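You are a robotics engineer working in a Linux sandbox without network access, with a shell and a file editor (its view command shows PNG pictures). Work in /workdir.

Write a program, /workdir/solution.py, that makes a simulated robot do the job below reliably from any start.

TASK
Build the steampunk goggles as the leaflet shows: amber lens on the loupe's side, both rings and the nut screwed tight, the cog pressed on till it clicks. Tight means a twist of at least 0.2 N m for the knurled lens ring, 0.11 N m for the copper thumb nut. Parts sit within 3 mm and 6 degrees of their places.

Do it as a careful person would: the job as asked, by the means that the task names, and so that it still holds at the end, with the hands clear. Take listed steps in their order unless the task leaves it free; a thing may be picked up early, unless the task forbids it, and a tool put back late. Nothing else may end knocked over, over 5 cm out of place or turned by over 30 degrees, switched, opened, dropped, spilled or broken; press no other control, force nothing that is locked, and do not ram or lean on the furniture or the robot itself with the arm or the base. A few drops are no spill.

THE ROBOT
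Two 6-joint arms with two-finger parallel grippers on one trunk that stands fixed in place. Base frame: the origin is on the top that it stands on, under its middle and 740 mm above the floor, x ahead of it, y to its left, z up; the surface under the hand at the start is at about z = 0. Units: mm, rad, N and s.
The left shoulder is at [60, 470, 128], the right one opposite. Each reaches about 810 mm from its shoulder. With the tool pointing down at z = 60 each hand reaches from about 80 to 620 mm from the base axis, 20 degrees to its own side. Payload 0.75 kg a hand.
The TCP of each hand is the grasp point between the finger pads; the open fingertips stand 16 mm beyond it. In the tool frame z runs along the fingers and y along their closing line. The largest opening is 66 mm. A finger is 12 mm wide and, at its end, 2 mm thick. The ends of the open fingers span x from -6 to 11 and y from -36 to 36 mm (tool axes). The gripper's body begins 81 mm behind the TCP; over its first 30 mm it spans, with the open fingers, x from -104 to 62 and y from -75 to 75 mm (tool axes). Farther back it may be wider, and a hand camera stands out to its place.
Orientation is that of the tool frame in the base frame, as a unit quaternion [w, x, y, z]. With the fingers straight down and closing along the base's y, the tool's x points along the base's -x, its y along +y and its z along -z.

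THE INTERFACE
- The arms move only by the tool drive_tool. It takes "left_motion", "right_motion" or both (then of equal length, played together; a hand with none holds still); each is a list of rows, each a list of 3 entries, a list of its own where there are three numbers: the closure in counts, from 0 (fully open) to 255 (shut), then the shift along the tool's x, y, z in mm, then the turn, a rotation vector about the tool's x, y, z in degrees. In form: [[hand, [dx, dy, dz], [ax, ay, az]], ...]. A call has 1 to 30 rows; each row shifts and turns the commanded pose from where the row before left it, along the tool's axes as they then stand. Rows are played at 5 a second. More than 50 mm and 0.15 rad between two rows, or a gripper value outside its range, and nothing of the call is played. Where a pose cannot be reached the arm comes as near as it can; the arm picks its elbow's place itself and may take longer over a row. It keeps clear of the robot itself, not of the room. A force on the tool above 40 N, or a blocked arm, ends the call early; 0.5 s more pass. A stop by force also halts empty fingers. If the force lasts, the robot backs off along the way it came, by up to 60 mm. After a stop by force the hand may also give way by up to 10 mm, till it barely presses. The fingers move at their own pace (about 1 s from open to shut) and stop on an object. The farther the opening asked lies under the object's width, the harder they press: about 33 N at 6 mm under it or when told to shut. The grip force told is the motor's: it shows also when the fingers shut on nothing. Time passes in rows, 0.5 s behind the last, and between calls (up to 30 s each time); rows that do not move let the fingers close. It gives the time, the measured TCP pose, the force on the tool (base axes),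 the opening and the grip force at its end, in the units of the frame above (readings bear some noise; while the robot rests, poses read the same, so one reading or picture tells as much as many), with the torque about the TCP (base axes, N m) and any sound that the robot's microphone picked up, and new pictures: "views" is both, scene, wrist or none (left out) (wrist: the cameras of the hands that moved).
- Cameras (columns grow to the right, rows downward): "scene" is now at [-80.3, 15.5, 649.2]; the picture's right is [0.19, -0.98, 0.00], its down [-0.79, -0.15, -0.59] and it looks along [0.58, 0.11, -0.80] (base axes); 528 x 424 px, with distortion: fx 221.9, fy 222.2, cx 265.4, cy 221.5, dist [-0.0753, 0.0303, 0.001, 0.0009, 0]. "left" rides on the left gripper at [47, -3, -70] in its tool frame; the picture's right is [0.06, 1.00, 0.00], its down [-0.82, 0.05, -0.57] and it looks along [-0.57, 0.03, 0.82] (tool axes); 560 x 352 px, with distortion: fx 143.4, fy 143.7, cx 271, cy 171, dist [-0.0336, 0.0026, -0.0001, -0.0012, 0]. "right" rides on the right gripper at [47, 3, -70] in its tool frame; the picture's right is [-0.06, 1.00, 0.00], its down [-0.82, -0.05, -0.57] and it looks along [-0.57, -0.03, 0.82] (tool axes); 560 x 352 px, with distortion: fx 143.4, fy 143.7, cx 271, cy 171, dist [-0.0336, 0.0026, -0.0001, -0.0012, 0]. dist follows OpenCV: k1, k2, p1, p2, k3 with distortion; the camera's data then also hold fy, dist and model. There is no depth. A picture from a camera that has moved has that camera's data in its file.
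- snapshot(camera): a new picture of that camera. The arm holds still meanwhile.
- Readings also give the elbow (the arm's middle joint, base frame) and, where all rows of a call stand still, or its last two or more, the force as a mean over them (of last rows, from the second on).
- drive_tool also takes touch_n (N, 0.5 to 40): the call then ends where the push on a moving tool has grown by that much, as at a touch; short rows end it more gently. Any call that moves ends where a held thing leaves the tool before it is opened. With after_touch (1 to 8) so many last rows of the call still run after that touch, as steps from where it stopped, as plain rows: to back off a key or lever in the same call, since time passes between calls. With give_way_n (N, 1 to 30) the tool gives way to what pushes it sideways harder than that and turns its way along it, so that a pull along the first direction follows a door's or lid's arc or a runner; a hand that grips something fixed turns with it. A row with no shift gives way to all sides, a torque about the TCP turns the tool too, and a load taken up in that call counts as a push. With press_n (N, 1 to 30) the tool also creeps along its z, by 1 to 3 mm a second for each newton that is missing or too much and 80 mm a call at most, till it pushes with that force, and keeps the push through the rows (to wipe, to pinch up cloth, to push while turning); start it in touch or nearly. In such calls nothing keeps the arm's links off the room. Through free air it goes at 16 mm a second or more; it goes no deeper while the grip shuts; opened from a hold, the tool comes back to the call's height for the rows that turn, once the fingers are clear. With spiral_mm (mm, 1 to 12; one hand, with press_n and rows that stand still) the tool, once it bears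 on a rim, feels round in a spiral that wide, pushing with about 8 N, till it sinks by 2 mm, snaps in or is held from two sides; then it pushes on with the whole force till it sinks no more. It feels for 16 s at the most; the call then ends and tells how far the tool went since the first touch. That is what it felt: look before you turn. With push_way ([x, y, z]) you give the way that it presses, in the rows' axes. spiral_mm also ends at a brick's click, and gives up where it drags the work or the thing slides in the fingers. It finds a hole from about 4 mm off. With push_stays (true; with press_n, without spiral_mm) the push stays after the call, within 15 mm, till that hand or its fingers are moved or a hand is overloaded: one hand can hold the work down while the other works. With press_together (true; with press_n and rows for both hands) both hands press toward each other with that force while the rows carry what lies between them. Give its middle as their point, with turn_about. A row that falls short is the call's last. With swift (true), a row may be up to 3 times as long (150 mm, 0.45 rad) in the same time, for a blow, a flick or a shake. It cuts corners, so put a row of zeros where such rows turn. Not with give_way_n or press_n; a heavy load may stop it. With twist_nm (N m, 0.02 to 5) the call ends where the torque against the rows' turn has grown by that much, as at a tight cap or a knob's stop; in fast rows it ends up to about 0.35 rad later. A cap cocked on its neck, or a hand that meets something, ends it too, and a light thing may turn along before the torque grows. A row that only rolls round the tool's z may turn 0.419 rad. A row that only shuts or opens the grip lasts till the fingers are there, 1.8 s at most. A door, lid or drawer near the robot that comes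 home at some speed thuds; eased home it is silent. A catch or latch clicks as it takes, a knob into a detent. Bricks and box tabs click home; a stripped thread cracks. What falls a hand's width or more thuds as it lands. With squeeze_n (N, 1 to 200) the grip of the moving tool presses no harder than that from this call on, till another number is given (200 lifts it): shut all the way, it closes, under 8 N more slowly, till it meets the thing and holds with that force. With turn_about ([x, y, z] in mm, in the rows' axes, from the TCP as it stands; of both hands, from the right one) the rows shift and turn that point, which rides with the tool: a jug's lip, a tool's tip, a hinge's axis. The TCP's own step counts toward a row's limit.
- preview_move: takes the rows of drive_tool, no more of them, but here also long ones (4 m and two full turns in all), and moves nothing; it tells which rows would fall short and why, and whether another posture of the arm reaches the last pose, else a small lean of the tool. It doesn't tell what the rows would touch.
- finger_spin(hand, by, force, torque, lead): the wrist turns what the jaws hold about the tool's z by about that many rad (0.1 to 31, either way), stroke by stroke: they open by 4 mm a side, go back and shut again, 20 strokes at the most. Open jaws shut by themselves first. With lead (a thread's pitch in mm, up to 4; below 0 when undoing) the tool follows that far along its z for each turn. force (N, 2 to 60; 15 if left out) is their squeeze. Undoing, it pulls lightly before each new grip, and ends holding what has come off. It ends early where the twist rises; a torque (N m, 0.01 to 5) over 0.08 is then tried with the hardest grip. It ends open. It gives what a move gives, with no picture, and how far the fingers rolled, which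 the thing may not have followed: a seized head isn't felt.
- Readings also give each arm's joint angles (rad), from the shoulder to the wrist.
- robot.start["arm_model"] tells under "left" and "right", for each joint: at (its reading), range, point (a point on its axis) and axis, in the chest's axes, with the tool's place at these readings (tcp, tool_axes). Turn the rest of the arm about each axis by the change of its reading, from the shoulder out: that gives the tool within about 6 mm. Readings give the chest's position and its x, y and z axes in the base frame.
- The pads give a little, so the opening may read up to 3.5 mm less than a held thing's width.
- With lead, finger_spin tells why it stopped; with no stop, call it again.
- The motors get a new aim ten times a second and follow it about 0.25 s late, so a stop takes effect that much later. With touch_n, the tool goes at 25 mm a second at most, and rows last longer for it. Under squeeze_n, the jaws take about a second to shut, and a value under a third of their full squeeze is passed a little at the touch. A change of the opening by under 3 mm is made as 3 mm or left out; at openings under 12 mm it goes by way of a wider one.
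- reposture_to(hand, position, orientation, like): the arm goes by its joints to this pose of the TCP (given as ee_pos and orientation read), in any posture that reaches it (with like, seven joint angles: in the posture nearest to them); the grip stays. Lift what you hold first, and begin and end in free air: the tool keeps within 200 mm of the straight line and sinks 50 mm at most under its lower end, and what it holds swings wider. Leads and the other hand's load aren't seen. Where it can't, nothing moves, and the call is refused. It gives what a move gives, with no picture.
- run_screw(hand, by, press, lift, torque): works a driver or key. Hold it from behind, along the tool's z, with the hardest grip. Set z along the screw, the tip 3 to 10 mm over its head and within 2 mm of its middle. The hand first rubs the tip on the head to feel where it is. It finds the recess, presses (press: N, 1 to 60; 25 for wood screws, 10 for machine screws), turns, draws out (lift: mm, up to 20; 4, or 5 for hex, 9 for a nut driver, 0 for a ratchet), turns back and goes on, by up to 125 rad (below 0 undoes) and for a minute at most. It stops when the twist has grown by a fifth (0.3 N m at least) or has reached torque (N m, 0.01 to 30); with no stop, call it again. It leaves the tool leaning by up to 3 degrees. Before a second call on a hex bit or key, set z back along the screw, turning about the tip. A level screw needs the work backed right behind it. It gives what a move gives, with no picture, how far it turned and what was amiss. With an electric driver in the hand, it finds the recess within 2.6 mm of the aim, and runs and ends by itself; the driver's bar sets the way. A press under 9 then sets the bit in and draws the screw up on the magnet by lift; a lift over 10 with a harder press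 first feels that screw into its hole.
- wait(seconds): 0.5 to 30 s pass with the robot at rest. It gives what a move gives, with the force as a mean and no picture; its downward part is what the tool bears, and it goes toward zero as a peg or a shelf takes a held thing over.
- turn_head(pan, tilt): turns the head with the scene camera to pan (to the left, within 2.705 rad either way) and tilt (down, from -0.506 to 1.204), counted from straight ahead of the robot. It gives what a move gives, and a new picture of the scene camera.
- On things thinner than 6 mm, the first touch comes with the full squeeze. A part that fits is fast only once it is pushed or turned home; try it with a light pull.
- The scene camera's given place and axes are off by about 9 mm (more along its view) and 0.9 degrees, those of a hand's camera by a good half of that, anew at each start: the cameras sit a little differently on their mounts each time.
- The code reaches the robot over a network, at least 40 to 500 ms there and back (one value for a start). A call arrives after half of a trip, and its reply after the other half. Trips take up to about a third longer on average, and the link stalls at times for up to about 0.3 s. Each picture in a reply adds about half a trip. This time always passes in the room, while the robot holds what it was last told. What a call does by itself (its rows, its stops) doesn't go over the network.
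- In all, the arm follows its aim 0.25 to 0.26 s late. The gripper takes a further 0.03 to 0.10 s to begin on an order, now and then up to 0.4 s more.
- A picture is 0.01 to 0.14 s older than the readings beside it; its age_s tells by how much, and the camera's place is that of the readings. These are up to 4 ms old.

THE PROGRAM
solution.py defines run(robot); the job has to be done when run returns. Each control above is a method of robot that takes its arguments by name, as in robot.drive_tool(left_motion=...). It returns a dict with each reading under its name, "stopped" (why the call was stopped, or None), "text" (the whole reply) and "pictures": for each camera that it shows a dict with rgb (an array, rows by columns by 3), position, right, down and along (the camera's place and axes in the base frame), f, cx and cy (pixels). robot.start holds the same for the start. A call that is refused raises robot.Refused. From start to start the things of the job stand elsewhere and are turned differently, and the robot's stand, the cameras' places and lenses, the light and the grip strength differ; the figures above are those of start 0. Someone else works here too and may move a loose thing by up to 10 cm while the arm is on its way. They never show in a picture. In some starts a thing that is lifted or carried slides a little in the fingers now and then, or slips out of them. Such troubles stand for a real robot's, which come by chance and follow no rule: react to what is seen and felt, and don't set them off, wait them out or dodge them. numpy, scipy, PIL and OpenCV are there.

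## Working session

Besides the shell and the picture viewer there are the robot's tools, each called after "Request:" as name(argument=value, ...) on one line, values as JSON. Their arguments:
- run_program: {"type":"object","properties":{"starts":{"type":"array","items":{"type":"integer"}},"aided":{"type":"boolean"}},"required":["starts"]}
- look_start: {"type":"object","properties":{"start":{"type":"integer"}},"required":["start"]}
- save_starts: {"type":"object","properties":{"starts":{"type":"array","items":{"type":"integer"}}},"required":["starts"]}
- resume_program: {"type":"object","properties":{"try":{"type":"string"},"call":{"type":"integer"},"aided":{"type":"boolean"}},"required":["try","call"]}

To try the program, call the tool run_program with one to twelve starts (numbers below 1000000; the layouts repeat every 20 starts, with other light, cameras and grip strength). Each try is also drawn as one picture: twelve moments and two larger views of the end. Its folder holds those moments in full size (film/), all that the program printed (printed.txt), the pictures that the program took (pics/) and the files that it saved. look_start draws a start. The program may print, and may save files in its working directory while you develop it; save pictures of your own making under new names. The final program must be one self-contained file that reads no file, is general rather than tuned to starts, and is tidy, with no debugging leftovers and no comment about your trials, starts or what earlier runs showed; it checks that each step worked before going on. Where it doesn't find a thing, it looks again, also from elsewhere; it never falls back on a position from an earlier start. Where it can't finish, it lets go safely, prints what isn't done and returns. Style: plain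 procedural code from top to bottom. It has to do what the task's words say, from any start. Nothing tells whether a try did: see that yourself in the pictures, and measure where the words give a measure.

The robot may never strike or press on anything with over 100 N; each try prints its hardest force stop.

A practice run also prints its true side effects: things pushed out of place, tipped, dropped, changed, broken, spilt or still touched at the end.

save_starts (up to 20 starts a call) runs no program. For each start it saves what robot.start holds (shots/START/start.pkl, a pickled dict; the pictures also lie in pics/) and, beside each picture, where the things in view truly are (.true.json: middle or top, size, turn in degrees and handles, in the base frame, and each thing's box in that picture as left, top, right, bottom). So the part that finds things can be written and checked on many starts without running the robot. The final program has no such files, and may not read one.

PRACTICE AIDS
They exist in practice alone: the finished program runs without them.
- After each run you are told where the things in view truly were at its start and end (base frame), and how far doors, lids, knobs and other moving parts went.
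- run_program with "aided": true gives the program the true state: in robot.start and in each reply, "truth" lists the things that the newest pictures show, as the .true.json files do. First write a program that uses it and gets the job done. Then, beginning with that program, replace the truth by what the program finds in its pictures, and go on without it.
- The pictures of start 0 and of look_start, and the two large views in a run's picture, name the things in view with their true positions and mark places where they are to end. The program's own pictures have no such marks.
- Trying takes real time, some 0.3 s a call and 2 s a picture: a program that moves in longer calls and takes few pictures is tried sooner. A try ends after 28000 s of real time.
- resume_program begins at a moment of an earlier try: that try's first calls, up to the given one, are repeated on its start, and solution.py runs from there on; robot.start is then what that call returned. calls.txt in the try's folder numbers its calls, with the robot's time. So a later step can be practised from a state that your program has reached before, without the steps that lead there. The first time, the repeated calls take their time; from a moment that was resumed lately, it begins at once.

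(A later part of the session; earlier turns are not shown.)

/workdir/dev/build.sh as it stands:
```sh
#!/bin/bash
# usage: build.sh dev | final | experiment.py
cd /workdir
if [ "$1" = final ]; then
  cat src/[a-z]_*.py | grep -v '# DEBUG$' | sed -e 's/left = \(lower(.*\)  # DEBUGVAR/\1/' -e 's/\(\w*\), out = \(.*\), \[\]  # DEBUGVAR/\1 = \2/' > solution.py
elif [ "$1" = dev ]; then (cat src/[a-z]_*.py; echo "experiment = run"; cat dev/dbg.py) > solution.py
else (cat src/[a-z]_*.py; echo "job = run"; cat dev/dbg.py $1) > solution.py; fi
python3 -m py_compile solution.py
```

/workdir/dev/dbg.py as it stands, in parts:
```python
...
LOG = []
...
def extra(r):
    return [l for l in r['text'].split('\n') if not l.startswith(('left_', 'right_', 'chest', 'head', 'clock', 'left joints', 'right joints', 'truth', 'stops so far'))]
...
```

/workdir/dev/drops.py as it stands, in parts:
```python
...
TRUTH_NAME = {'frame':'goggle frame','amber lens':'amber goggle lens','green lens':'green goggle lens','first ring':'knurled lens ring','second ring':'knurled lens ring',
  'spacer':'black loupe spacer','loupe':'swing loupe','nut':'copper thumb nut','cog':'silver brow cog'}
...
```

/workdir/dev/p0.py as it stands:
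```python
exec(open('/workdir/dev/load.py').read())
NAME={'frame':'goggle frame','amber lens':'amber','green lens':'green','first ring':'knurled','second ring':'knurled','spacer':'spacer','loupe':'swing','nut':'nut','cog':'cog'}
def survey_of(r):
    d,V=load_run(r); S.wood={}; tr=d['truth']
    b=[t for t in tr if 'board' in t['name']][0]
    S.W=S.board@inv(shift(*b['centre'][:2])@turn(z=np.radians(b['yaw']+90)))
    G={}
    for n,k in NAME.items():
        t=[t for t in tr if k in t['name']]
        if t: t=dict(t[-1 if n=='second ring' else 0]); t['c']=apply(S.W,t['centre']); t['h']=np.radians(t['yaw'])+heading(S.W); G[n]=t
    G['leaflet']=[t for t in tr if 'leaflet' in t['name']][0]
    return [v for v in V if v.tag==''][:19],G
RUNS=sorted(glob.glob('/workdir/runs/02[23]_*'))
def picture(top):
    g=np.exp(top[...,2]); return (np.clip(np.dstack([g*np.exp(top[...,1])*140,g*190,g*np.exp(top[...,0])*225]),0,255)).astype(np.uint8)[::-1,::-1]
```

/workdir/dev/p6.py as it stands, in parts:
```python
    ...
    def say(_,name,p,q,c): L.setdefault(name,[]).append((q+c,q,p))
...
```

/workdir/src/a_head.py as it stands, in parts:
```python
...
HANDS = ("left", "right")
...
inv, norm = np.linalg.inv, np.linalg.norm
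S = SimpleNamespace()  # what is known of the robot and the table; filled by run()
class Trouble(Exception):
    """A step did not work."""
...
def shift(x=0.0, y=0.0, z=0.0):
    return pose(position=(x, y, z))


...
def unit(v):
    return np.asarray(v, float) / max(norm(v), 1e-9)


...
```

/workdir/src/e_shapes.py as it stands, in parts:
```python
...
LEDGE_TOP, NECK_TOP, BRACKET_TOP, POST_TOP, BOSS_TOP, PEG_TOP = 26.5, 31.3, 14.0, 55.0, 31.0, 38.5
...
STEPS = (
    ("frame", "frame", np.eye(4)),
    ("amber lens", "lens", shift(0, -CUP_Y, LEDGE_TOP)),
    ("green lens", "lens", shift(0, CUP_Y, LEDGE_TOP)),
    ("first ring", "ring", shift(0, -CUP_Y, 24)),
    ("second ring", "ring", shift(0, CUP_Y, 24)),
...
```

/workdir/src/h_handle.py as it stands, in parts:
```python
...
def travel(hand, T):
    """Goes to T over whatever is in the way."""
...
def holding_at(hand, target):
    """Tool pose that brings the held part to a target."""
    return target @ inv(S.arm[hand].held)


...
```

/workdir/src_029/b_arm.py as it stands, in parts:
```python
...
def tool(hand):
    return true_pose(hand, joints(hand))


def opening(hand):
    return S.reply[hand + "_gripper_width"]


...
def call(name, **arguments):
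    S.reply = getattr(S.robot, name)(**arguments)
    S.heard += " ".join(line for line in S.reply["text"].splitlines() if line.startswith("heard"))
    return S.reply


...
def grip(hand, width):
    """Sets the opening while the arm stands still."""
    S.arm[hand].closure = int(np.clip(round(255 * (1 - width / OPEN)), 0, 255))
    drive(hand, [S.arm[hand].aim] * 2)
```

```bash
cd /workdir && cat dev/p6.py && (time timeout 560 python3 dev/p15.py $(seq 100 119))
```

```text
exec(open('/workdir/dev/p0.py').read())
import sys
RUNS=sorted(RUNS,key=lambda r:int(r.split('start')[-1]))
for n in map(int,sys.argv[1:]):
    V,G=survey_of(RUNS[n-100]); S.parts=new_parts(); S.frame=S.parts['frame']; L={}
    def say(_,name,p,q,c): L.setdefault(name,[]).append((q+c,q,p))
    t0=time.time(); find_parts(V); out=[]
    for k,p in S.parts.items():
        if p.pose is None: out.append(k+' NONE'); continue
        T=p.pose; c=apply(T,[p.middle,0,p.height/2]); t=min([G[k]]+([G['first ring'],G['second ring']] if 'ring' in k else []),key=lambda t:norm(t['c']-c)); d=c-t['c']
        others=[m for m,q,x in L[k] if norm(x-T[:3,3])>25 and not('ring' in k and min(norm(x-G[r]['c']) for r in('first ring','second ring'))<15)]
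        bad=norm(d[:2])>2.5 or abs(d[2])>1.6 or abs(np.degrees(np.arccos(T[2,2]))-t['tilt'])>4.5 or (k in('frame','loupe') and abs(wrap(heading(T)-t['h']-(k=='frame')*np.pi/2))>.05)
        out.append(f"{k[:3]} {max(L[k],key=lambda l:l[0])[0]:.2f}/{max(others,default=0):.2f}"+(f" **d{d} t{np.degrees(np.arccos(T[2,2])):.0f}/{t['tilt']}**" if bad else ''))
    print(n,' '.join(out),round(time.time()-t0,1),flush=True)
100 fra.l4.6->(228,60,0,t0.0) amb.l3.8p0.4 gre.r2.9p0.2 fir.l0.1 sec.l1.2p0.2 [1.8] [1.9] spa.r3.2->(281,9,-45,t1.6) spa.r4.8p0.6->(290,37,90,t0.2) spa.l0.3 lou.r2.8p0.2 nut.r0.1 [1.9] cog.r0.7 8
101 fra.r4.5->(254,12,14,t0.0) amb.l1.0 gre.l1.0 fir.l1.6p0.2 sec.l0.5 [1.7] [2.2] spa.l1.7p0.2 lou.r0.6 nut.r4.4p0.6->(350,-2,90,t0.2) nut.r0.2 [2.2] cog.r0.9 6
102 amb.l1.0 gre.r1.2 fir.l0.2 sec.l0.1 [1.9] [2.0] spa.r0.1 lou.r0.8 nut.r0.1 [2.0] cog.r1.0 2
103 fra.l5.6->(293,28,-14,t0.0) amb.l1.0 gre.l1.9 fir.l0.3 sec.l0.5 [2.1] [1.7] spa.r0.1 lou.r1.9p0.2 nut.r0.1 [1.7] cog.r1.0 2
104 fra.r4.8->(267,-4,-14,t0.0) amb.l1.1 gre.l1.2 fir.l0.2 sec.l0.1 [2.1] [1.7] spa.r0.1 lou.r3.3p0.4 nut.r0.1 [1.7] cog.r0.5 2
105 amb.l1.0 gre.l0.9 fir.l0.2 sec.l3.2p0.4 [1.9] [2.0] spa.r1.7p0.2 lou.r0.6 nut.r0.0 [2.0] cog.l1.6p0.2 2
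106 fra.r4.7->(267,28,-14,t0.0) amb.l1.0 gre.l0.9 fir.l0.8 sec.l0.7 [2.2] [1.7] spa.r0.1 lou.r0.9 nut.r0.1 [1.7] cog.r1.2 2
107 fra.r5.0->(241,28,0,t0.0) amb.l4.0p0.4 gre.l0.9 fir.l0.8 sec.l0.4 [1.8] [2.0] spa.l0.3 lou.r0.6 nut.r0.1 [2.0] cog.r0.9 2
108 fra.l4.6->(241,28,0,t0.0) amb.l1.7 gre.r1.4 fir.l1.4p0.2 sec.l0.1 [1.9] [1.9] spa.r0.1 DRAG loupe right 14.3 lou.r1.4 nut.r0.1 [1.9] cog.r0.6 3
109 fra.r5.7->(215,-4,-14,t0.0) amb.l2.8p0.2 gre.l0.9 fir.l0.7 sec.l3.6p0.4 [2.3] [1.7] spa.r0.1 lou.r0.6 nut.r0.0 [1.7] cog.r1.8p0.2 1
110 fra.l4.3->(241,28,-14,t0.0) amb.l1.0 gre.r1.9 fir.l0.8 sec.l1.3p0.2 [2.1] [1.8] spa.r0.2 lou.r0.5 nut.r0.1 [1.8] cog.r0.8 2
111 fra.r4.7->(241,12,0,t0.0) amb.l1.0 gre.l0.9 fir.l0.2 sec.l0.6 [1.9] [1.9] spa.r0.1 lou.r0.3 nut.r1.0 [1.9] cog.r0.5 2
112 fra.l4.9->(215,12,14,t0.0) amb.l2.6p0.2 gre.l1.2 fir.l1.7p0.2 sec.l0.6 [1.9] [2.5] spa.r0.1 lou.r1.1 nut.r0.0 [2.5] cog.r2.1p0.2 1
113 gre.l1.0->(230,200,0,t0.0) fra.r5.2->(215,28,-14,t0.0) amb.l1.0 gre.l0.9 fir.l0.6 sec.l5.7p0.6 [2.3] [1.8] spa.r0.1 lou.r1.1 nut.r0.2 [1.8] cog.r3.6p0.4 2
114 fra.r5.5->(293,12,0,t0.0) amb.l1.2 gre.r1.9 fir.l0.4 sec.l1.7p0.2 [1.8] [1.8] spa.l2.0p0.2 lou.r0.6 nut.r0.1 [1.8] cog.r0.6 2
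115 fra.l4.5->(228,28,0,t0.0) amb.l1.0 gre.l0.9 fir.l1.8p0.2 sec.l0.5 [1.9] [1.9] spa.r0.1 lou.r4.0p0.4 nut.r0.0 [1.9] cog.r0.7 1
116 fra.r4.6->(228,28,0,t0.0) amb.l1.0 gre.l2.0 fir.l0.2 sec.l0.1 [1.9] [2.0] spa.r0.3 lou.r0.6 nut.r6.7p0.8->(172,-200,180,t0.2) nut.r0.0 [2.0] cog.r4.1p0.4->(290,-80,45,t0.0) cog.r0.8 3
117 fra.r5.6->(241,-20,14,t0.0) amb.l1.2 gre.l1.1 fir.l0.9 sec.l0.1 [1.8] [2.2] spa.r0.2 lou.r0.6 nut.r0.0 [2.2] cog.r0.5 2
118 fra.r4.6->(241,28,0,t0.0) amb.l1.0 gre.l1.8 fir.l0.7 sec.l0.1 [1.8] [2.0] spa.r0.1 lou.r0.8 nut.r0.2 [2.0] cog.r0.7 2
119 fra.l4.7->(254,12,0,t0.0) amb.l1.1 gre.l1.8 fir.l0.6 sec.l3.7p0.4 [2.0] [1.9] spa.r0.1 lou.r6.3p0.6 nut.r0.9 [1.9] cog.r0.5 2
real	0m47.917s
user	0m47.195s
sys	0m0.132s
```

```bash
cd /workdir && cat src/d_calib.py src/c_edges.py
```

```text
# ---------------------------------------------------------------- calibration against the board

BOARD_HALF, BOARD_TOP = np.array([100.0, 310.0]), 9.0
MAT_HALF, MAT_TOP = np.array([55.0, 130.0]), 10.0
BOARD = make_shape([rectangle(*BOARD_HALF, BOARD_TOP, 6, (-0.4, -1.6, -1.2)),
                    rectangle(*MAT_HALF, MAT_TOP, 3, (0.5, 0.4, 0.1))], strong=8, blurred_from=3, widest_reach=20)
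# A finger's outline as its camera sees it, with y from the finger's inner face: from the back, over the tip, inward.
FINGER_RIM = np.array([[22, 26, -45], [15.3, 12.8, -15], [9, 0.1, 15], [-2.3, 0.2, 13], [-22.8, 5.9, -42], [-40, 8, -70]])
# Where a hand looks from: ahead of the board's middle, outward, up; yaw toward the middle, pitch, roll outward (degrees).
STATIONS = np.array([(40, 110, 150, 0, 0, 0), (70, 130, 150, 0, 25, 0), (70, 300, 150, 25, 25, 0), (80, 390, 140, 0, 8, 0),
                     (0, 300, 150, 0, -10, 0), (20, 270, 150, 80, 0, -10), (30, 130, 140, 80, 10, 12),
                     (20, 60, 135, 0, -14, -10), (40, 70, 130, -60, 0, -12), (40, 20, 120, 20, 8, -8)])
SURVEY_SHIFTS = ((0, 0, 0), (-15, 35, 0), (10, -25, 15), (-30, 60, -5))


def finger_shape(width):
    edges = []
    for side in (1, -1):
        back, tip, pad, root = (FINGER_RIM[1:5] + [0, width / 2, 0]) * [1, side, 1]
        for a, b in ((back, tip), (pad, root)):
            edges.append(straight(*(a, b)[::side], 1.5, (0.4, 0.4, 0.2)))
    return make_shape(edges, strong=12, blurred_from=3, widest_reach=20)


def find_board(view, known):
    """Pose of the board, if not yet known, from the scene camera, whose picture is given a pose that agrees with it."""
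    guesses = np.array([shift(x, y) @ turn(z=yaw) for x in range(110, 400, 10) for y in range(-180, 181, 10)
                        for yaw in np.radians(np.arange(-16, 17, 4))])
    score = np.concatenate([evidence(view, inv(view.pose) @ batch, BOARD.edges[::3], True, BOARD.strong)
                            for batch in np.array_split(guesses, 10)])
    spread = np.diag(np.array([15, 15, 20, 0.03, 0.03, 0.05]) ** 2)
    best = None
    for guess in guesses[np.argsort(-score)[:4]]:
        found = fit([view], BOARD, lambda x: [inv(view.pose) @ guess @ twist(x)], spread, np.zeros(6), (8, 6, 4, 3, 2, 2))
        if best is None or found.quality > best[0]:
            best = found.quality, guess @ twist(found.x)
    if best[0] < 0.35:
        return None
    eye, seen = view.pose[:3, 3], best[1]
    board = shift(*(eye + (seen[:3, 3] - eye) * eye[2] / (eye[2] - seen[2, 3]))) @ turn(z=heading(seen))
    board = board if known is None else known
    view.pose = board @ inv(seen) @ view.pose
    return board


def predicted(hand, sighting, calibration):
    """The camera's pose under a calibration: in the base frame for a sighting of the board, else in the tool's."""
    if sighting.q is None:
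        return mount(hand, calibration)
    return true_pose(hand, sighting.q, calibration) @ mount(hand, calibration)


def recalibrate(hand):
    arm = S.arm[hand]

    def misfit(z):
        return np.concatenate([s.scale @ untwist(inv(s.pose) @ predicted(hand, s, z * CALIBRATION_SPREAD))
                               for s in arm.sightings])
    z = arm.calibration / CALIBRATION_SPREAD
    off, J = derivative(misfit, z, 1e-4)
    for tolerance in (30, 10, 3, 3):
        w = np.repeat(1 / (1 + (off.reshape(-1, 6) ** 2).mean(1) / tolerance ** 2), 6)
        information = J.T @ (w[:, None] * J) + np.eye(len(z))
        z = z - np.linalg.solve(information, J.T @ (w * off) + z)
        off = misfit(z)
    arm.calibration = z * CALIBRATION_SPREAD
    arm.doubt = inv(information) * np.outer(CALIBRATION_SPREAD, CALIBRATION_SPREAD)
    arm.agreeing = sum(s.q is not None and e < 2.5 for s, e in zip(arm.sightings, np.sqrt((off.reshape(-1, 6) ** 2).mean(1))))


def sight(view, fingers=False):
    """Measures where a hand's camera is, on the board or on the fingers, and improves the arm's calibration."""
    hand, arm = view.hand, S.arm[view.hand]
    sighting = SimpleNamespace(q=None if fingers else view.q)
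    expected = predicted(hand, sighting, arm.calibration)
    _, J = derivative(lambda c: untwist(inv(expected) @ predicted(hand, sighting, c)), arm.calibration)
    floor = np.diag(np.array([0.3, 0.3, 0.3, 0.0015, 0.0015, 0.0015]) ** 2)
    update_view(view)
    if fingers:
        view.clear = view.open
    shape, place = (finger_shape(view.opening), np.eye(4)) if fingers else (BOARD, S.board)
    found = locate([view], shape, lambda x: [inv(expected @ twist(x)) @ place], 2 * J @ arm.doubt @ J.T + 9 * floor)
    good = found.quality > 0.5 and found.support > 50
    if good:
        sighting.pose = expected @ twist(found.x)
        noise = inv(found.information + 1e-6 * np.eye(6)) + floor
        sighting.scale = np.linalg.cholesky(inv(noise)).T
        arm.sightings.append(sighting)
        recalibrate(hand)
    update_view(view)
    return good


def calibrate(hand, views):
    """Calibrates an arm afresh, taking the pictures of a survey in other orders till they agree."""
    arm, order = S.arm[hand], list(views)
    best = dict(vars(arm), agreeing=0)
    for _ in range(8):
        arm.calibration, arm.doubt, arm.sightings, arm.agreeing = np.zeros(18), np.diag(CALIBRATION_SPREAD ** 2), [], 0
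        for view in views[:4]:
            sight(view, fingers=True)
        for view in [view for view in order if not sight(view)]:
            sight(view)
        say(' calibration', hand, arm.agreeing, len(views), arm.calibration[12:15])  # DEBUG
        if arm.agreeing > max(best["agreeing"], len(views) / 2):
            best = dict(vars(arm))
        if arm.agreeing >= len(views) - 1:
            break
        S.random.shuffle(order)
    vars(arm).update(best)
    if not arm.agreeing:
        raise Trouble(f"the {hand} hand's camera does not make out the board")


def new_arm(hand):
    return SimpleNamespace(aim=joints(hand), closure=0, calibration=np.zeros(18), lead=FRICTION, holding=None,
                           gripped=None, held=None, pressing=False, adrift=True)


def park(hand):
    """Takes a hand up and to its own side, out of the way of the other and of the scene camera."""
    here = tool(hand)
    if here[2, 3] < 110:
        move(hand, shift(z=120 - here[2, 3]) @ here)
    move(hand, hand_down([270, 450 * SIDE[hand], 220]))
    anchor(hand)


def scene_view():
    """A picture of the scene camera; the first one also finds the board, on which all else is measured."""
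    for pan in (0.0, 0.2, -0.2):
        view = make_view(call("turn_head", pan=pan, tilt=1.1)["pictures"]["scene"])
        board = find_board(view, S.board)
        if board is not None:
            S.board = board
            return view
    raise Trouble("the board is not found")


def survey(hand, offset):
    """Pictures of the hand's half of the table from varied postures; they also calibrate the arm."""
    side, views = SIDE[hand], []
    for ahead, outward, height, yaw, pitch, roll in STATIONS + np.r_[offset, 0, 0, 0]:
        position = [max(S.board[0, 3], 190) + ahead, side * outward, height]
        leaning = turn(y=-np.radians(pitch)) @ turn(x=side * np.radians(roll))
        T = shift(*position) @ leaning @ hand_down([0, 0, 0], -side * np.radians(yaw))
        if reachable(hand, T):
            move(hand, T)
            views.append(snapshot(hand))
    calibrate(hand, views)
    for view in views:
        update_view(view)
    return views


def begin(robot):
    S.robot, S.reply, S.random = robot, robot.start, np.random.default_rng(0)
    S.board, S.wood, S.heard, S.surveys = None, {}, "", 0
    S.arm = {hand: new_arm(hand) for hand in HANDS}
# ---------------------------------------------------------------- pictures and edges
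# An edge sample is a row of nine numbers: a point, its tangent (the inside lies to the left), and the weights of
# red, green and blue by which the outside is brighter (zeros: any step in colour counts).

def project(view, points):
    """Pixels of points given in the camera's frame."""
    depth = np.maximum(points[..., 2], 1e-3)
    x, y = points[..., 0] / depth, points[..., 1] / depth
    k1, k2, p1, p2, k3 = view.distortion
    r = np.minimum(x * x + y * y, 9.0)
    radial = 1 + r * (k1 + r * (k2 + r * k3))
    return np.stack([view.fx * (x * radial + 2 * p1 * x * y + p2 * (r + 2 * x * x)) + view.cx,
                     view.fy * (y * radial + p1 * (r + 2 * y * y) + 2 * p2 * x * y) + view.cy], axis=-1)


def sample(image, pixels, method=cv2.INTER_LINEAR):
    grid = np.clip(pixels, -50, 2000).astype(np.float32)
    found = cv2.remap(image, grid.reshape(len(grid), -1, 2), None, method)
    return found.reshape(pixels.shape[:-1] + image.shape[2:])


def slopes(rgb, blur):
    smooth = cv2.GaussianBlur(rgb, (0, 0), blur)
    return cv2.Scharr(smooth, -1, 1, 0) / 32, cv2.Scharr(smooth, -1, 0, 1) / 32


def make_view(picture, hand=None):
    u, _, vt = np.linalg.svd(np.column_stack([picture["right"], picture["down"], picture["along"]]))
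    rgb = picture["rgb"].astype(np.float32)
    view = SimpleNamespace(rgb=rgb, fine=slopes(rgb, 0.6), coarse=slopes(rgb, 2.5), hand=hand,
                           fx=picture["f"], fy=picture.get("fy", picture["f"]), cx=picture["cx"], cy=picture["cy"],
                           distortion=picture.get("dist", np.zeros(5)), pose=pose(u @ vt, picture["position"]),
                           clear=np.pad(np.ones(np.array(rgb.shape[:2]) - 6, np.uint8), 3))
    if hand:
        view.q = backward(hand, view.pose @ inv(nominal_mount(hand)))
        view.opening = opening(hand)
        update_view(view)
    return view


def update_view(view):
    """Gives a hand's picture its calibrated pose and masks the fingers."""
    view.tool = true_pose(view.hand, view.q)
    view.pose = view.tool @ mount(view.hand)
    view.open = np.pad(np.ones(np.array(view.rgb.shape[:2]) - 6, np.uint8), 3)
    view.clear = view.open.copy()
    for side in (1, -1):
        rim = (FINGER_RIM + [0, view.opening / 2, 0]) * [1, side, 1]
        pixels = project(view, apply(inv(mount(view.hand)), rim))
        edge = view.cx + 400 * side
        cover(view, np.vstack([[[edge, pixels[0, 1] - 10]], pixels, [[pixels[-1, 0], 400], [edge, 400]]]))
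    view.clear[325:] = 0


def cover(view, polygon, margin=2):
    corners = [np.round(polygon).astype(np.int32)]
    cv2.fillPoly(view.clear, corners, 0)
    cv2.polylines(view.clear, corners, True, 0, 2 * margin + 1)


def snapshot(hand):
    reply = S.robot.snapshot(camera=hand)
    return make_view(reply["pictures"][hand], hand)


def straight(a, b, spacing=2.0, brighter=(0, 0, 0)):
    a, b = np.array(a, float), np.array(b, float)
    count = max(2, int(norm(b - a) / spacing))
    points = a + ((np.arange(count) + 0.5) / count)[:, None] * (b - a)
    return np.column_stack([points, np.tile(np.r_[unit(b - a), brighter], (count, 1))])


def circle(radius, z, x=0.0, y=0.0, brighter=(0, 0, 0)):
    count = int(12 + 1.8 * radius)
    a = np.arange(count) * 2 * np.pi / count
    return np.column_stack([x + radius * np.cos(a), y + radius * np.sin(a), np.full(count, z),
                            -np.sin(a), np.cos(a), np.zeros(count), np.tile(brighter, (count, 1))])


def rectangle(half_x, half_y, z, spacing, brighter=(0, 0, 0)):
    corners = [(half_x, half_y, z), (-half_x, half_y, z), (-half_x, -half_y, z), (half_x, -half_y, z)]
    return np.vstack([straight(corners[k], corners[(k + 1) % 4], spacing, brighter) for k in range(4)])


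def outline(shape, eye):
    """The edge samples of a shape that an eye in its frame can see. A tube with a bore below zero ends in a dome."""
    edges = [shape.edges]
    for x, y, radius, inner, low, high in shape.tubes:
        toward = eye[:2] - [x, y]
        if inner < 0:
            ray = unit(eye - [x, y, high])
            level = unit(np.cross(UP, ray))
            axes, arc = np.array([level, np.cross(ray, level), ray]), circle(radius, 0)
            arc = np.column_stack([arc[:, :3] @ axes + [x, y, high], arc[:, 3:6] @ axes, arc[:, 6:]])
            edges.append(arc[arc[:, 2] > high - 1])
        if high - low > 4.5 and norm(toward) > radius:
            for side in (1, -1):
                a = np.arctan2(toward[1], toward[0]) + side * np.arccos(radius / norm(toward))
                foot = [x + radius * np.cos(a), y + radius * np.sin(a)]
                edges.append(straight(foot + [low], foot + [high], 1.5)[::side] * [1, 1, 1, side, side, side, 1, 1, 1])
    edges = np.vstack(edges)
    return edges[~hidden(shape.tubes, edges[:, :3], eye)]


def hidden(tubes, points, eye):
    """Which points lie behind one of the upright tubes (x, y, outer radius, inner radius, low, high)."""
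    behind = np.zeros(len(points), bool)
    ray = eye - points
    rise = np.where(abs(ray[:, 2]) < 1e-6, 1e-6, ray[:, 2])
    for x, y, outer, inner, low, high in tubes:
        ends = np.sort([(low + 0.2 - points[:, 2]) / rise, (high - 0.2 - points[:, 2]) / rise], axis=0).clip(0, 1)
        start = points[:, :2] - [x, y]
        closest = np.clip(-(start * ray[:, :2]).sum(1) / (ray[:, :2] ** 2).sum(1), ends[0], ends[1])
        near, first, last = (norm(start + t[:, None] * ray[:, :2], axis=1) for t in (closest, ends[0], ends[1]))
        behind |= (ends[1] > ends[0]) & (near < outer - 0.25) & (np.maximum(first, last) > inner + 0.25)
    return behind


def in_picture(view, T, edges):
    """Pixels, outward normals and visibility of edge samples under one or many poses in the camera's frame."""
    turned = np.swapaxes(T[..., :3, :3], -1, -2)
    points = edges[:, :3] @ turned + T[..., None, :3, 3]
    pixels = project(view, points)
    tangent = project(view, points + 0.05 * edges[:, 3:6] @ turned) - pixels
    tangent /= norm(tangent, axis=-1, keepdims=True) + 1e-12
    seen = (sample(view.clear, pixels, cv2.INTER_NEAREST) > 0) & (norm(points[..., :2], axis=-1) < 2.8 * points[..., 2])
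    return pixels, tangent[..., ::-1] * [-1, 1], seen


def contrast(gradient, pixels, normals, brighter):
    """Steepness of the step in colour across the edges."""
    step = sample(gradient[0], pixels) * normals[..., :1] + sample(gradient[1], pixels) * normals[..., 1:]
    return np.where(brighter.any(axis=-1), (step * brighter).sum(-1).clip(0), norm(step, axis=-1))


def evidence(view, poses, edges, coarse, strong):
    """How well the picture bears out the edges under each of many poses in the camera's frame."""
    pixels, normals, seen = in_picture(view, poses, edges)
    steep = contrast(view.coarse if coarse else view.fine, pixels, normals, edges[:, 6:])
    return (seen * steep / (steep + strong * (0.35 if coarse else 1))).sum(-1) / (seen.sum(-1) + 0.15 * len(edges))


def match(view, T, edges, reach, strong):
    """Looks for the picture's edge along each sample's normal. Gives samples, pixels found, normals, weights."""
    pixels, normals, seen = in_picture(view, T, edges)
    edges, pixels, normals = edges[seen], pixels[seen], normals[seen]
    if not len(edges):
        return edges, pixels, normals, np.zeros(0)
    offsets = np.arange(-reach - 1, reach + 1.1, 0.5)
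    track = pixels[:, None] + offsets[:, None] * normals[:, None]
    steep = contrast(view.fine, track, normals[:, None], edges[:, None, 6:])
    steep = gaussian_filter1d(steep, 2.5 if reach > 5 else 0.8, axis=1)
    peak = np.pad((steep[:, 1:-1] > steep[:, :-2]) & (steep[:, 1:-1] >= steep[:, 2:]), ((0, 0), (1, 1)))
    merit = peak * sample(view.clear, track, cv2.INTER_NEAREST) * steep * np.exp(-(offsets / reach) ** 2)
    best, rows = merit.argmax(axis=1).clip(1, len(offsets) - 2), np.arange(len(edges))
    a, b, c = steep[rows, best - 1], steep[rows, best], steep[rows, best + 1]
    offset = offsets[best] + 0.5 * np.clip(0.5 * (a - c) / np.minimum(a - 2 * b + c, -1e-6), -1, 1)
    return edges, pixels + offset[:, None] * normals, normals, (merit.max(axis=1) > 0) * b * b / (b * b + strong ** 2)


def fit(views, shape, relative, covariance, start, reaches):
    """Refines x so that the shape, at the poses relative(x) in the views' camera frames, lies on their edges."""
    x, prior = np.array(start, float), inv(covariance)
    for reach in reaches:
        matches = [match(view, T, outline(shape, inv(T)[:3, 3]), reach, shape.strong)
                   for view, T in zip(views, relative(x))]
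        weight = np.concatenate([m[3] for m in matches])

        def distances(v):
            return np.concatenate([((project(view, apply(T, m[0][:, :3])) - m[1]) * m[2]).sum(1)
                                   for view, T, m in zip(views, relative(v), matches)])
        scale = max(0.15 * reach, 0.4)
        off, J = derivative(distances, x)
        for _ in range(4):
            w = weight / (1 + (off / scale) ** 2) / (2 * scale) ** 2
            information = J.T @ (w[:, None] * J)
            step = -np.linalg.solve(information + prior, J.T @ (w * off) + prior @ x)
            x, off = x + step, off + J @ step
    support = (weight / (1 + (off / 0.7) ** 4)).sum()
    return SimpleNamespace(x=x, information=information, support=support, quality=support / max(len(weight), 20),
                           surprise=x @ prior @ x)


def locate(views, shape, relative, covariance, guesses=200, refined=3):
    """Like fit, but from the best of many guesses that are drawn with the covariance."""
    draws = S.random.multivariate_normal(np.zeros(len(covariance)), covariance, guesses)
    draws[0] = 0
    poses = np.array([relative(x) for x in draws])
    score, scatter = 0, 0
    for k, view in enumerate(views):
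        edges = outline(shape, inv(poses[0, k])[:3, 3])
        pixels, _, seen = in_picture(view, poses[:20, k], edges)
        scatter = max(scatter, np.median(norm(pixels[1:] - pixels[0], axis=-1)[:, seen[0]]) if seen[0].any() else 0)
        score = score + evidence(view, poses[:, k], edges, scatter > shape.blurred_from, shape.strong)
    reaches = [r for r in (16, 10, 6, 4) if r < min(scatter, shape.widest_reach)] + [3, 2, 1.5, 1.5]
    starts = draws[np.argsort(-score)[:refined]]
    return max((fit(views, shape, relative, covariance, x, reaches) for x in starts),
               key=lambda found: found.quality - 0.002 * found.surprise)


def make_shape(edges, tubes=(), strong=15.0, blurred_from=6.0, widest_reach=5.0):
    return SimpleNamespace(edges=np.vstack(edges), tubes=list(tubes), strong=strong, blurred_from=blurred_from,
                           widest_reach=widest_reach)
```

```bash
cd /workdir && cat > dev/x9.py <<'E'
_put_on = put_on
_attempt = attempt
STAGE = {}
def put_on(hand, seat):
    part = S.arm[hand].holding
    if part.name in STAGE['todo']:
        STAGE['todo'].remove(part.name); rng = STAGE['rng']
        clear = max(part.entry + 14, POST_TOP + 12 - seat[2, 3])
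        end = shift(z=clear) @ holding_at(hand, S.frame.pose @ seat)
        span = (tool(hand) - end)[:3, 3] * [1, 1, 0]
        share = float(rng.choice([0, 15, 30, 45, 60, rng.uniform(0, norm(span)), rng.uniform(0, norm(span))]))
        travel(hand, shift(*unit(span) * min(share, norm(span)) + [*rng.normal(size=2) * min(share, 20) / 3, 0]) @ end)
        say('DROP', part.name, round(share), tool(hand)[:3, 3])
        grip(hand, min(66, opening(hand) + 12))
        call('wait', seconds=0.5)
        say(extra(S.reply))
        grip(hand, 0)
        STAGE['staged'] = True
        raise Trouble('staged drop')
    return _put_on(hand, seat)
_search = search
def search():
    first = len(LOG)
    try:
        _search()
    finally:
        if getattr(S, 'last_dropped', None) is None: pass
        tr = LOG[first]['reply'].get('truth', []) if len(LOG) > first else []
        say('TRUTH', [(t['name'][-9:], t['centre'], t.get('tilt')) for t in tr if any(t['name'] == TRUTH_NAME[p.name] for p in S.parts.values() if p.fallen or p is S.frame)])
        S.records.append(dict(first=first, last=len(LOG), fitted={m: p.fitted for m, p in S.parts.items()}, found={m: p.pose for m, p in S.parts.items()}, fallen=[m for m, p in S.parts.items() if p.fallen], cal={h: S.arm[h].calibration.copy() for h in HANDS}))
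def attempt(step):
    ok = _attempt(step)
    if STAGE.pop('staged', False): S.troubles = 7
    return ok
def experiment(robot):
    rng = np.random.default_rng(int(abs(robot.start['left_ee_pos'][0] * 10 + robot.start['right_ee_pos'][1] * 1000) + robot.start['pictures']['scene']['rgb'].sum() % 1000))
    STAGE.update(rng=rng, todo=list(rng.choice([n for n, _, _ in STEPS[1:]], 4, replace=False)))
    S.records = []
    job(robot)
E
dev/build.sh dev/x9.py && (time timeout 570 python3 dev/p6.py $(seq 100 119))
```

```text
100 fra 0.64/0.35 amb 0.73/0.35 gre 1.06/0.20 fir 0.80/0.15 sec 0.76/0.15 spa 0.72/0.40 lou 0.92/0.70 nut 0.97/0.20 cog 0.87/0.22 17.6
101 fra 0.64/0.17 amb 0.97/0.37 gre 1.02/0.20 fir 0.82/0.18 sec 0.77/0.13 spa 0.94/0.43 **d[0.36 0.04 0.  ] t0/5** lou 0.85/0.57 nut 0.73/0.29 cog 0.78/0.39 17.6
102 fra 0.73/0.33 amb 1.02/0.32 gre 1.02/0.23 fir 0.92/0.16 sec 0.81/0.12 spa 0.98/0.43 lou 0.68/0.41 nut 0.88/0.28 cog 0.53/0.24 15.1
103 fra 0.57/0.18 amb 1.04/0.36 gre 0.96/0.17 fir 0.87/0.25 sec 0.71/0.22 spa 1.10/0.45 lou 0.87/0.61 nut 0.87/0.38 cog 0.71/0.35 **d[-1.25 -0.99  0.07] t11/0** 19.6
104 fra 0.70/0.31 amb 0.99/0.28 gre 1.04/0.20 fir 0.92/0.14 sec 0.87/0.17 spa 0.99/0.40 lou 0.66/0.33 nut 0.88/0.25 cog 0.65/0.37 16.6
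105 fra 0.65/0.31 amb 0.88/0.31 gre 0.93/0.21 fir 0.84/0.17 sec 0.69/0.19 spa 0.82/0.24 lou 0.75/0.57 nut 0.90/0.33 cog 0.69/0.36 15.5
106 fra 0.62/0.18 amb 1.00/0.26 gre 1.05/0.21 fir 0.91/0.18 sec 0.84/0.25 spa 1.04/0.46 lou 0.85/0.69 nut 0.90/0.28 cog 0.65/0.39 15.6
107 fra 0.51/0.24 amb 0.83/0.32 gre 1.09/0.27 fir 0.86/0.13 sec 0.71/0.14 spa 1.04/0.36 lou 0.73/0.57 nut 0.84/0.31 cog 0.58/0.28 **d[ 0.36 -3.21  0.  ] t0/0** 17.9
108 fra 0.62/0.36 amb 1.07/0.28 gre 1.03/0.08 fir 0.89/0.11 sec 0.81/0.15 spa 1.00/0.11 lou 0.54/0.33 nut 0.87/0.30 cog 0.78/0.41 19.0
109 fra 0.53/0.28 amb 1.01/0.31 gre 0.95/0.15 fir 0.95/0.06 sec 0.85/0.15 spa 0.75/0.38 lou 0.75/0.49 nut 0.74/0.10 cog 0.73/0.27 14.3
110 fra 0.69/0.35 amb 0.97/0.37 gre 0.98/0.17 fir 0.92/0.18 sec 0.85/0.18 spa 0.98/0.45 lou 0.85/0.58 nut 0.87/0.39 cog 0.68/0.33 **d[ 0.13 -0.45  0.22] t7/0** 14.4
111 fra 0.66/0.33 amb 1.00/0.30 gre 1.01/0.25 fir 0.94/0.17 sec 0.89/0.21 spa 1.02/0.40 lou 0.85/0.59 nut 0.83/0.32 cog 0.76/0.44 15.9
112 fra 0.62/0.37 amb 0.86/0.26 gre 0.95/0.16 fir 0.80/0.04 sec 0.76/0.16 spa 0.86/0.38 lou 0.73/0.55 nut 0.88/0.30 cog 0.71/0.14 16.2
113 fra 0.74/0.38 amb 1.08/0.36 gre 1.08/0.12 fir 0.88/0.28 sec 0.79/0.31 spa 1.02/0.30 lou 0.82/0.52 nut 0.96/0.29 cog 0.53/0.19 **d[ 3.09  1.48 -1.  ] t0/3** 14.0
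114 fra 0.58/0.16 amb 0.96/0.31 gre 1.03/0.14 fir 0.93/0.19 sec 0.83/0.00 spa 0.93/0.47 lou 0.76/0.48 nut 0.94/0.30 cog 0.66/0.26 **d[-1.42  0.26 -1.  ] t0/5** 16.0
115 fra 0.66/0.43 amb 0.97/0.33 gre 0.95/0.23 fir 0.86/0.24 sec 0.76/0.16 spa 0.99/0.37 lou 0.83/0.68 nut 0.92/0.31 cog 0.78/0.30 17.3
116 fra 0.63/0.30 amb 1.02/0.26 gre 0.88/0.27 fir 0.92/0.15 sec 0.88/0.16 spa 0.97/0.38 lou 0.79/0.56 nut 0.65/0.32 **d[ 0.09 -6.19 -1.52] t47/90** cog 0.50/0.25 **d[ 0.21 -1.82 -0.18] t16/29** 16.5
117 fra 0.64/0.31 amb 1.06/0.34 gre 1.06/0.23 fir 0.90/0.13 sec 0.78/0.10 spa 0.98/0.44 lou 0.91/0.57 nut 1.01/0.30 cog 0.77/0.46 15.1
118 fra 0.55/0.25 amb 1.03/0.29 gre 0.97/0.17 fir 0.96/0.14 sec 0.95/0.19 spa 0.85/0.46 lou 0.75/0.65 nut 0.71/0.33 cog 0.79/0.32 17.5
119 fra 0.64/0.37 amb 0.98/0.35 gre 0.91/0.21 fir 0.84/0.21 sec 0.82/0.11 spa 0.84/0.41 lou 0.72/0.49 nut 0.81/0.31 cog 0.75/0.30 17.8
real	5m32.670s
user	5m31.342s
sys	0m0.839s
```

Request:
run_program(starts=[142,144,146,147,149,150], aided=true)

```text
start 142: the program ran to its end; ended at 1619 s after 835 calls; force stops 0; side effects: none; picture: runs/032_start142/film.png
truly, at the start (base frame, mm): goggle frame middle [220.0, 25.0, 38.0], turned -90.0 degrees; green goggle lens middle [371.0, -33.0, 5.0], turned -80.0 degrees; amber goggle lens middle [154.0, 209.0, 14.0], turned -122.0 degrees; black loupe spacer middle [283.0, -33.0, 22.0], turned -137.0 degrees; swing loupe middle [181.0, -205.0, 13.0], turned -88.0 degrees; knurled lens ring middle [308.0, 256.0, 16.0], turned 18.0 degrees; knurled lens ring middle [170.0, 290.0, 16.0], turned -90.0 degrees; copper thumb nut middle [338.0, -209.0, 7.0], turned 178.0 degrees; silver brow cog middle [128.0, -192.0, 16.0], turned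 21.0 degrees; goggles leaflet middle [524.0, 38.0, 133.0], turned -88.0 degrees; goggles project board middle [220.0, 25.0, 11.0], turned -90.0 degrees
truly, at the end (base frame, mm): goggle frame middle [215.0, 31.0, 38.0], turned -94.0 degrees; green goggle lens middle [217.0, 71.0, 41.0], turned -177.0 degrees; amber goggle lens middle [212.0, -9.0, 41.0], turned -124.0 degrees; black loupe spacer middle [254.0, -45.0, 16.0], turned -75.0 degrees; swing loupe middle [182.0, -204.0, 13.0], turned -88.0 degrees; knurled lens ring middle [212.0, -9.0, 41.0], turned 27.0 degrees; knurled lens ring middle [217.0, 71.0, 41.0], turned 91.0 degrees; copper thumb nut middle [338.0, -209.0, 7.0], turned 178.0 degrees; silver brow cog middle [128.0, -191.0, 16.0], turned 21.0 degrees; ball of twine middle [545.0, -655.0, 35.0], turned 90.0 degrees; tall glass middle [547.0, 703.0, 75.0], turned 90.0 degrees
Trouble: staged drop.
Trouble: staged drop.
Trouble: the spacer is not found.
Trouble: the spacer is not found.
Trouble: the spacer is not found.
Trouble: the left hand was held up: out of reach.
Trouble: the spacer is not found.
Trouble: the spacer is not found.
Not done: fit the spacer, fit the loupe, fit the nut, screw the nut, centre the loupe, fit the cog

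start 144: the program ran to its end; ended at 1630 s after 1135 calls; force stops 0; side effects: none; picture: runs/032_start144/film.png
truly, at the start (base frame, mm): goggle frame middle [315.0, -21.0, 38.0], turned -99.0 degrees; green goggle lens middle [423.0, 58.0, 5.0], turned -90.0 degrees; amber goggle lens middle [220.0, 67.0, 14.0], turned 139.0 degrees; black loupe spacer middle [387.0, -291.0, 13.0], turned 162.0 degrees; swing loupe middle [146.0, -208.0, 9.0], turned -10.0 degrees; knurled lens ring middle [361.0, 157.0, 16.0], turned -169.0 degrees; knurled lens ring middle [210.0, 231.0, 16.0], turned -176.0 degrees; copper thumb nut middle [340.0, -372.0, 16.0], turned 46.0 degrees; silver brow cog middle [226.0, -198.0, 17.0], turned 81.0 degrees; goggles project board middle [270.0, -75.0, 11.0], turned -90.0 degrees; goggles leaflet middle [572.0, -108.0, 133.0], turned -92.0 degrees
truly, at the end (base frame, mm): goggle frame middle [263.0, 58.0, 37.0], turned -107.0 degrees; green goggle lens middle [275.0, 96.0, 40.0], turned 110.0 degrees; amber goggle lens middle [252.0, 20.0, 41.0], turned -151.0 degrees; black loupe spacer middle [260.0, -27.0, 37.0], turned -160.0 degrees; swing loupe middle [256.0, 0.0, 54.0], turned 99.0 degrees; knurled lens ring middle [275.0, 96.0, 41.0], turned -51.0 degrees; knurled lens ring middle [252.0, 19.0, 42.0], turned -9.0 degrees; copper thumb nut middle [261.0, -27.0, 65.0], turned -1.0 degrees; silver brow cog middle [278.0, 53.0, 47.0], turned 25.0 degrees; art brush middle [575.0, 599.0, 126.0], turned -162.0 degrees; art brush middle [582.0, 590.0, 125.0], turned -176.0 degrees; tall glass middle [596.0, 604.0, 75.0], turned 90.0 degrees; goggles project board middle [271.0, -74.0, 11.0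], turned -90.0 degrees
Trouble: the green lens is not where it was.
Trouble: staged drop.
Trouble: staged drop.
Trouble: staged drop.
Trouble: staged drop.
The goggles are built.

start 146: the program ran to its end; ended at 1861 s after 1251 calls; force stops 0; side effects: none; picture: runs/032_start146/film.png
truly, at the start (base frame, mm): goggle frame middle [299.0, -80.0, 38.0], turned -140.0 degrees; green goggle lens middle [295.0, 193.0, 14.0], turned 167.0 degrees; amber goggle lens middle [209.0, 93.0, 14.0], turned 104.0 degrees; black loupe spacer middle [313.0, -218.0, 22.0], turned -22.0 degrees; swing loupe middle [219.0, -289.0, 13.0], turned -72.0 degrees; knurled lens ring middle [306.0, 288.0, 16.0], turned -169.0 degrees; knurled lens ring middle [194.0, 284.0, 15.0], turned -45.0 degrees; copper thumb nut middle [306.0, -288.0, 16.0], turned -48.0 degrees; silver brow cog middle [150.0, -146.0, 7.0], turned 13.0 degrees; goggles leaflet middle [559.0, 25.0, 133.0], turned -93.0 degrees; goggles project board middle [270.0, -25.0, 11.0], turned -90.0 degrees
truly, at the end (base frame, mm): goggle frame middle [236.0, 23.0, 38.0], turned -113.0 degrees; green goggle lens middle [252.0, 60.0, 41.0], turned 146.0 degrees; amber goggle lens middle [220.0, -13.0, 41.0], turned 86.0 degrees; black loupe spacer middle [223.0, -61.0, 37.0], turned -46.0 degrees; swing loupe middle [222.0, -33.0, 54.0], turned 92.0 degrees; knurled lens ring middle [220.0, -13.0, 41.0], turned -67.0 degrees; knurled lens ring middle [251.0, 60.0, 41.0], turned 114.0 degrees; copper thumb nut middle [224.0, -61.0, 65.0], turned -104.0 degrees; silver brow cog middle [249.0, 18.0, 47.0], turned 60.0 degrees; art brush middle [575.0, 649.0, 126.0], turned -162.0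 degrees; art brush middle [582.0, 640.0, 125.0], turned -176.0 degrees; tall glass middle [596.0, 654.0, 75.0], turned 90.0 degrees
Trouble: staged drop.
Trouble: staged drop.
Trouble: the loupe is not where it was.
Trouble: staged drop.
Trouble: the right hand was held up: stopped in row 1 (right hand): the held thing left the tool; the commanded pose is now the measured one.
Trouble: the cog is not where it was.
Trouble: staged drop.
The goggles are built.

start 147: the program ran to its end; ended at 2341 s after 1490 calls; force stops 0; side effects: none; picture: runs/032_start147/film.png
truly, at the start (base frame, mm): goggle frame middle [358.0, -35.0, 37.0], turned 97.0 degrees; green goggle lens middle [290.0, 196.0, 14.0], turned -18.0 degrees; amber goggle lens middle [150.0, 144.0, 9.0], turned 136.0 degrees; black loupe spacer middle [384.0, 118.0, 13.0], turned -1.0 degrees; swing loupe middle [188.0, -258.0, 13.0], turned 139.0 degrees; knurled lens ring middle [276.0, 288.0, 16.0], turned -107.0 degrees; knurled lens ring middle [160.0, 277.0, 13.0], turned 124.0 degrees; copper thumb nut middle [390.0, -257.0, 7.0], turned -114.0 degrees; silver brow cog middle [200.0, -47.0, 16.0], turned -52.0 degrees; goggles project board middle [270.0, -25.0, 11.0], turned -90.0 degrees; goggles leaflet middle [568.0, 10.0, 133.0], turned -90.0 degrees
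truly, at the end (base frame, mm): goggle frame middle [251.0, 28.0, 38.0], turned -98.0 degrees; green goggle lens middle [257.0, 67.0, 41.0], turned -44.0 degrees; amber goggle lens middle [245.0, -12.0, 41.0], turned 99.0 degrees; black loupe spacer middle [261.0, -57.0, 37.0], turned 0.0 degrees; swing loupe middle [252.0, -30.0, 54.0], turned 109.0 degrees; knurled lens ring middle [245.0, -12.0, 41.0], turned 11.0 degrees; knurled lens ring middle [256.0, 68.0, 41.0], turned -61.0 degrees; copper thumb nut middle [261.0, -56.0, 65.0], turned -152.0 degrees; silver brow cog middle [305.0, 24.0, 18.0], turned -23.0 degrees; art brush middle [575.0, 649.0, 126.0], turned -162.0 degrees; art brush middle [582.0, 640.0, 125.0], turned -176.0 degrees; tall glass middle [596.0, 654.0, 75.0], turned 90.0 degrees
Trouble: staged drop.
Trouble: staged drop.
Trouble: staged drop.
Trouble: staged drop.
Trouble: the cog is not found.
Trouble: the cog is not found.
Trouble: the cog is not found.
Trouble: the cog is not found.
Trouble: the cog is not found.
Trouble: the cog is not found.
Not done: fit the cog

start 149: the program ran to its end; ended at 2256 s after 1391 calls; force stops 3, the hardest at 62 N; side effects: none; picture: runs/032_start149/film.png
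truly, at the start (base frame, mm): goggle frame middle [192.0, -67.0, 38.0], turned -147.0 degrees; green goggle lens middle [200.0, 124.0, 14.0], turned 6.0 degrees; amber goggle lens middle [120.0, 155.0, 14.0], turned -90.0 degrees; black loupe spacer middle [280.0, -205.0, 13.0], turned -169.0 degrees; swing loupe middle [159.0, -241.0, 13.0], turned 154.0 degrees; knurled lens ring middle [206.0, 278.0, 16.0], turned 103.0 degrees; knurled lens ring middle [81.0, 232.0, 16.0], turned -40.0 degrees; copper thumb nut middle [308.0, -312.0, 7.0], turned -98.0 degrees; silver brow cog middle [115.0, -183.0, 16.0], turned -23.0 degrees; goggles leaflet middle [457.0, -78.0, 133.0], turned -85.0 degrees; goggles project board middle [170.0, -25.0, 11.0], turned -90.0 degrees
truly, at the end (base frame, mm): goggle frame middle [216.0, 25.0, 38.0], turned -112.0 degrees; green goggle lens middle [230.0, 62.0, 41.0], turned 16.0 degrees; amber goggle lens middle [202.0, -12.0, 41.0], turned -154.0 degrees; black loupe spacer middle [207.0, -59.0, 37.0], turned -121.0 degrees; swing loupe middle [203.0, -32.0, 52.0], turned 96.0 degrees; knurled lens ring middle [201.0, -12.0, 41.0], turned -99.0 degrees; knurled lens ring middle [231.0, 62.0, 41.0], turned 120.0 degrees; copper thumb nut middle [248.0, 1.0, 20.0], turned 99.0 degrees; silver brow cog middle [115.0, -183.0, 16.0], turned -23.0 degrees; tall glass middle [496.0, 654.0, 75.0], turned 90.0 degrees; ball of twine middle [495.0, -705.0, 35.0], turned 90.0 degrees; goggles leaflet middle [504.0, -95.0, 133.0], turned -90.0 degrees
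Trouble: staged drop.
Trouble: staged drop.
Trouble: staged drop.
Trouble: the right hand was held up: stopped in row 9 (right hand): the force on the tool passed its limit at 42 N (the readings are from after the stop); the commanded pose is now the measured one.
Trouble: the right hand was held up: stopped in row 6 (right hand): the force on the tool passed its limit at 62 N (the readings are from after the stop); the commanded pose is now the measured one.
Trouble: the fingers missed the nut.
Trouble: the fingers missed the nut.
Trouble: the fingers missed the nut.
Trouble: the right hand was held up: stopped in row 8 (right hand): the force on the tool passed its limit at 43 N (the readings are from after the stop); the commanded pose is now the measured one.
Not done: fit the nut, screw the nut, centre the loupe, fit the cog

start 150: the program ran to its end; ended at 1912 s after 1300 calls; force stops 0; side effects: none; picture: runs/032_start150/film.png
truly, at the start (base frame, mm): goggle frame middle [314.0, 50.0, 38.0], turned -74.0 degrees; green goggle lens middle [423.0, -197.0, 5.0], turned 108.0 degrees; amber goggle lens middle [220.0, 155.0, 14.0], turned -90.0 degrees; black loupe spacer middle [406.0, -75.0, 13.0], turned 6.0 degrees; swing loupe middle [240.0, -194.0, 13.0], turned 74.0 degrees; knurled lens ring middle [342.0, 288.0, 16.0], turned 5.0 degrees; knurled lens ring middle [156.0, 246.0, 13.0], turned -136.0 degrees; copper thumb nut middle [389.0, -315.0, 7.0], turned -124.0 degrees; silver brow cog middle [173.0, -200.0, 16.0], turned 61.0 degrees; goggles project board middle [270.0, -25.0, 11.0], turned -90.0 degrees; goggles leaflet middle [564.0, -8.0, 133.0], turned -90.0 degrees
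truly, at the end (base frame, mm): goggle frame middle [248.0, 41.0, 38.0], turned -66.0 degrees; green goggle lens middle [232.0, 77.0, 41.0], turned -167.0 degrees; amber goggle lens middle [264.0, 5.0, 41.0], turned 134.0 degrees; black loupe spacer middle [302.0, -25.0, 37.0], turned 54.0 degrees; swing loupe middle [280.0, -7.0, 54.0], turned 140.0 degrees; knurled lens ring middle [265.0, 5.0, 41.0], turned 114.0 degrees; knurled lens ring middle [232.0, 78.0, 41.0], turned -5.0 degrees; copper thumb nut middle [302.0, -25.0, 65.0], turned -114.0 degrees; silver brow cog middle [262.0, 47.0, 47.0], turned 80.0 degrees; art brush middle [575.0, 649.0, 126.0], turned -162.0 degrees; art brush middle [582.0, 640.0, 125.0], turned -176.0 degrees; tall glass middle [597.0, 653.0, 75.0], turned 90.0 degrees
Trouble: staged drop.
Trouble: the fingers missed the amber lens.
Trouble: the fingers missed the amber lens.
Trouble: the fingers missed the amber lens.
Trouble: staged drop.
Trouble: staged drop.
Trouble: staged drop.
The goggles are built.
```

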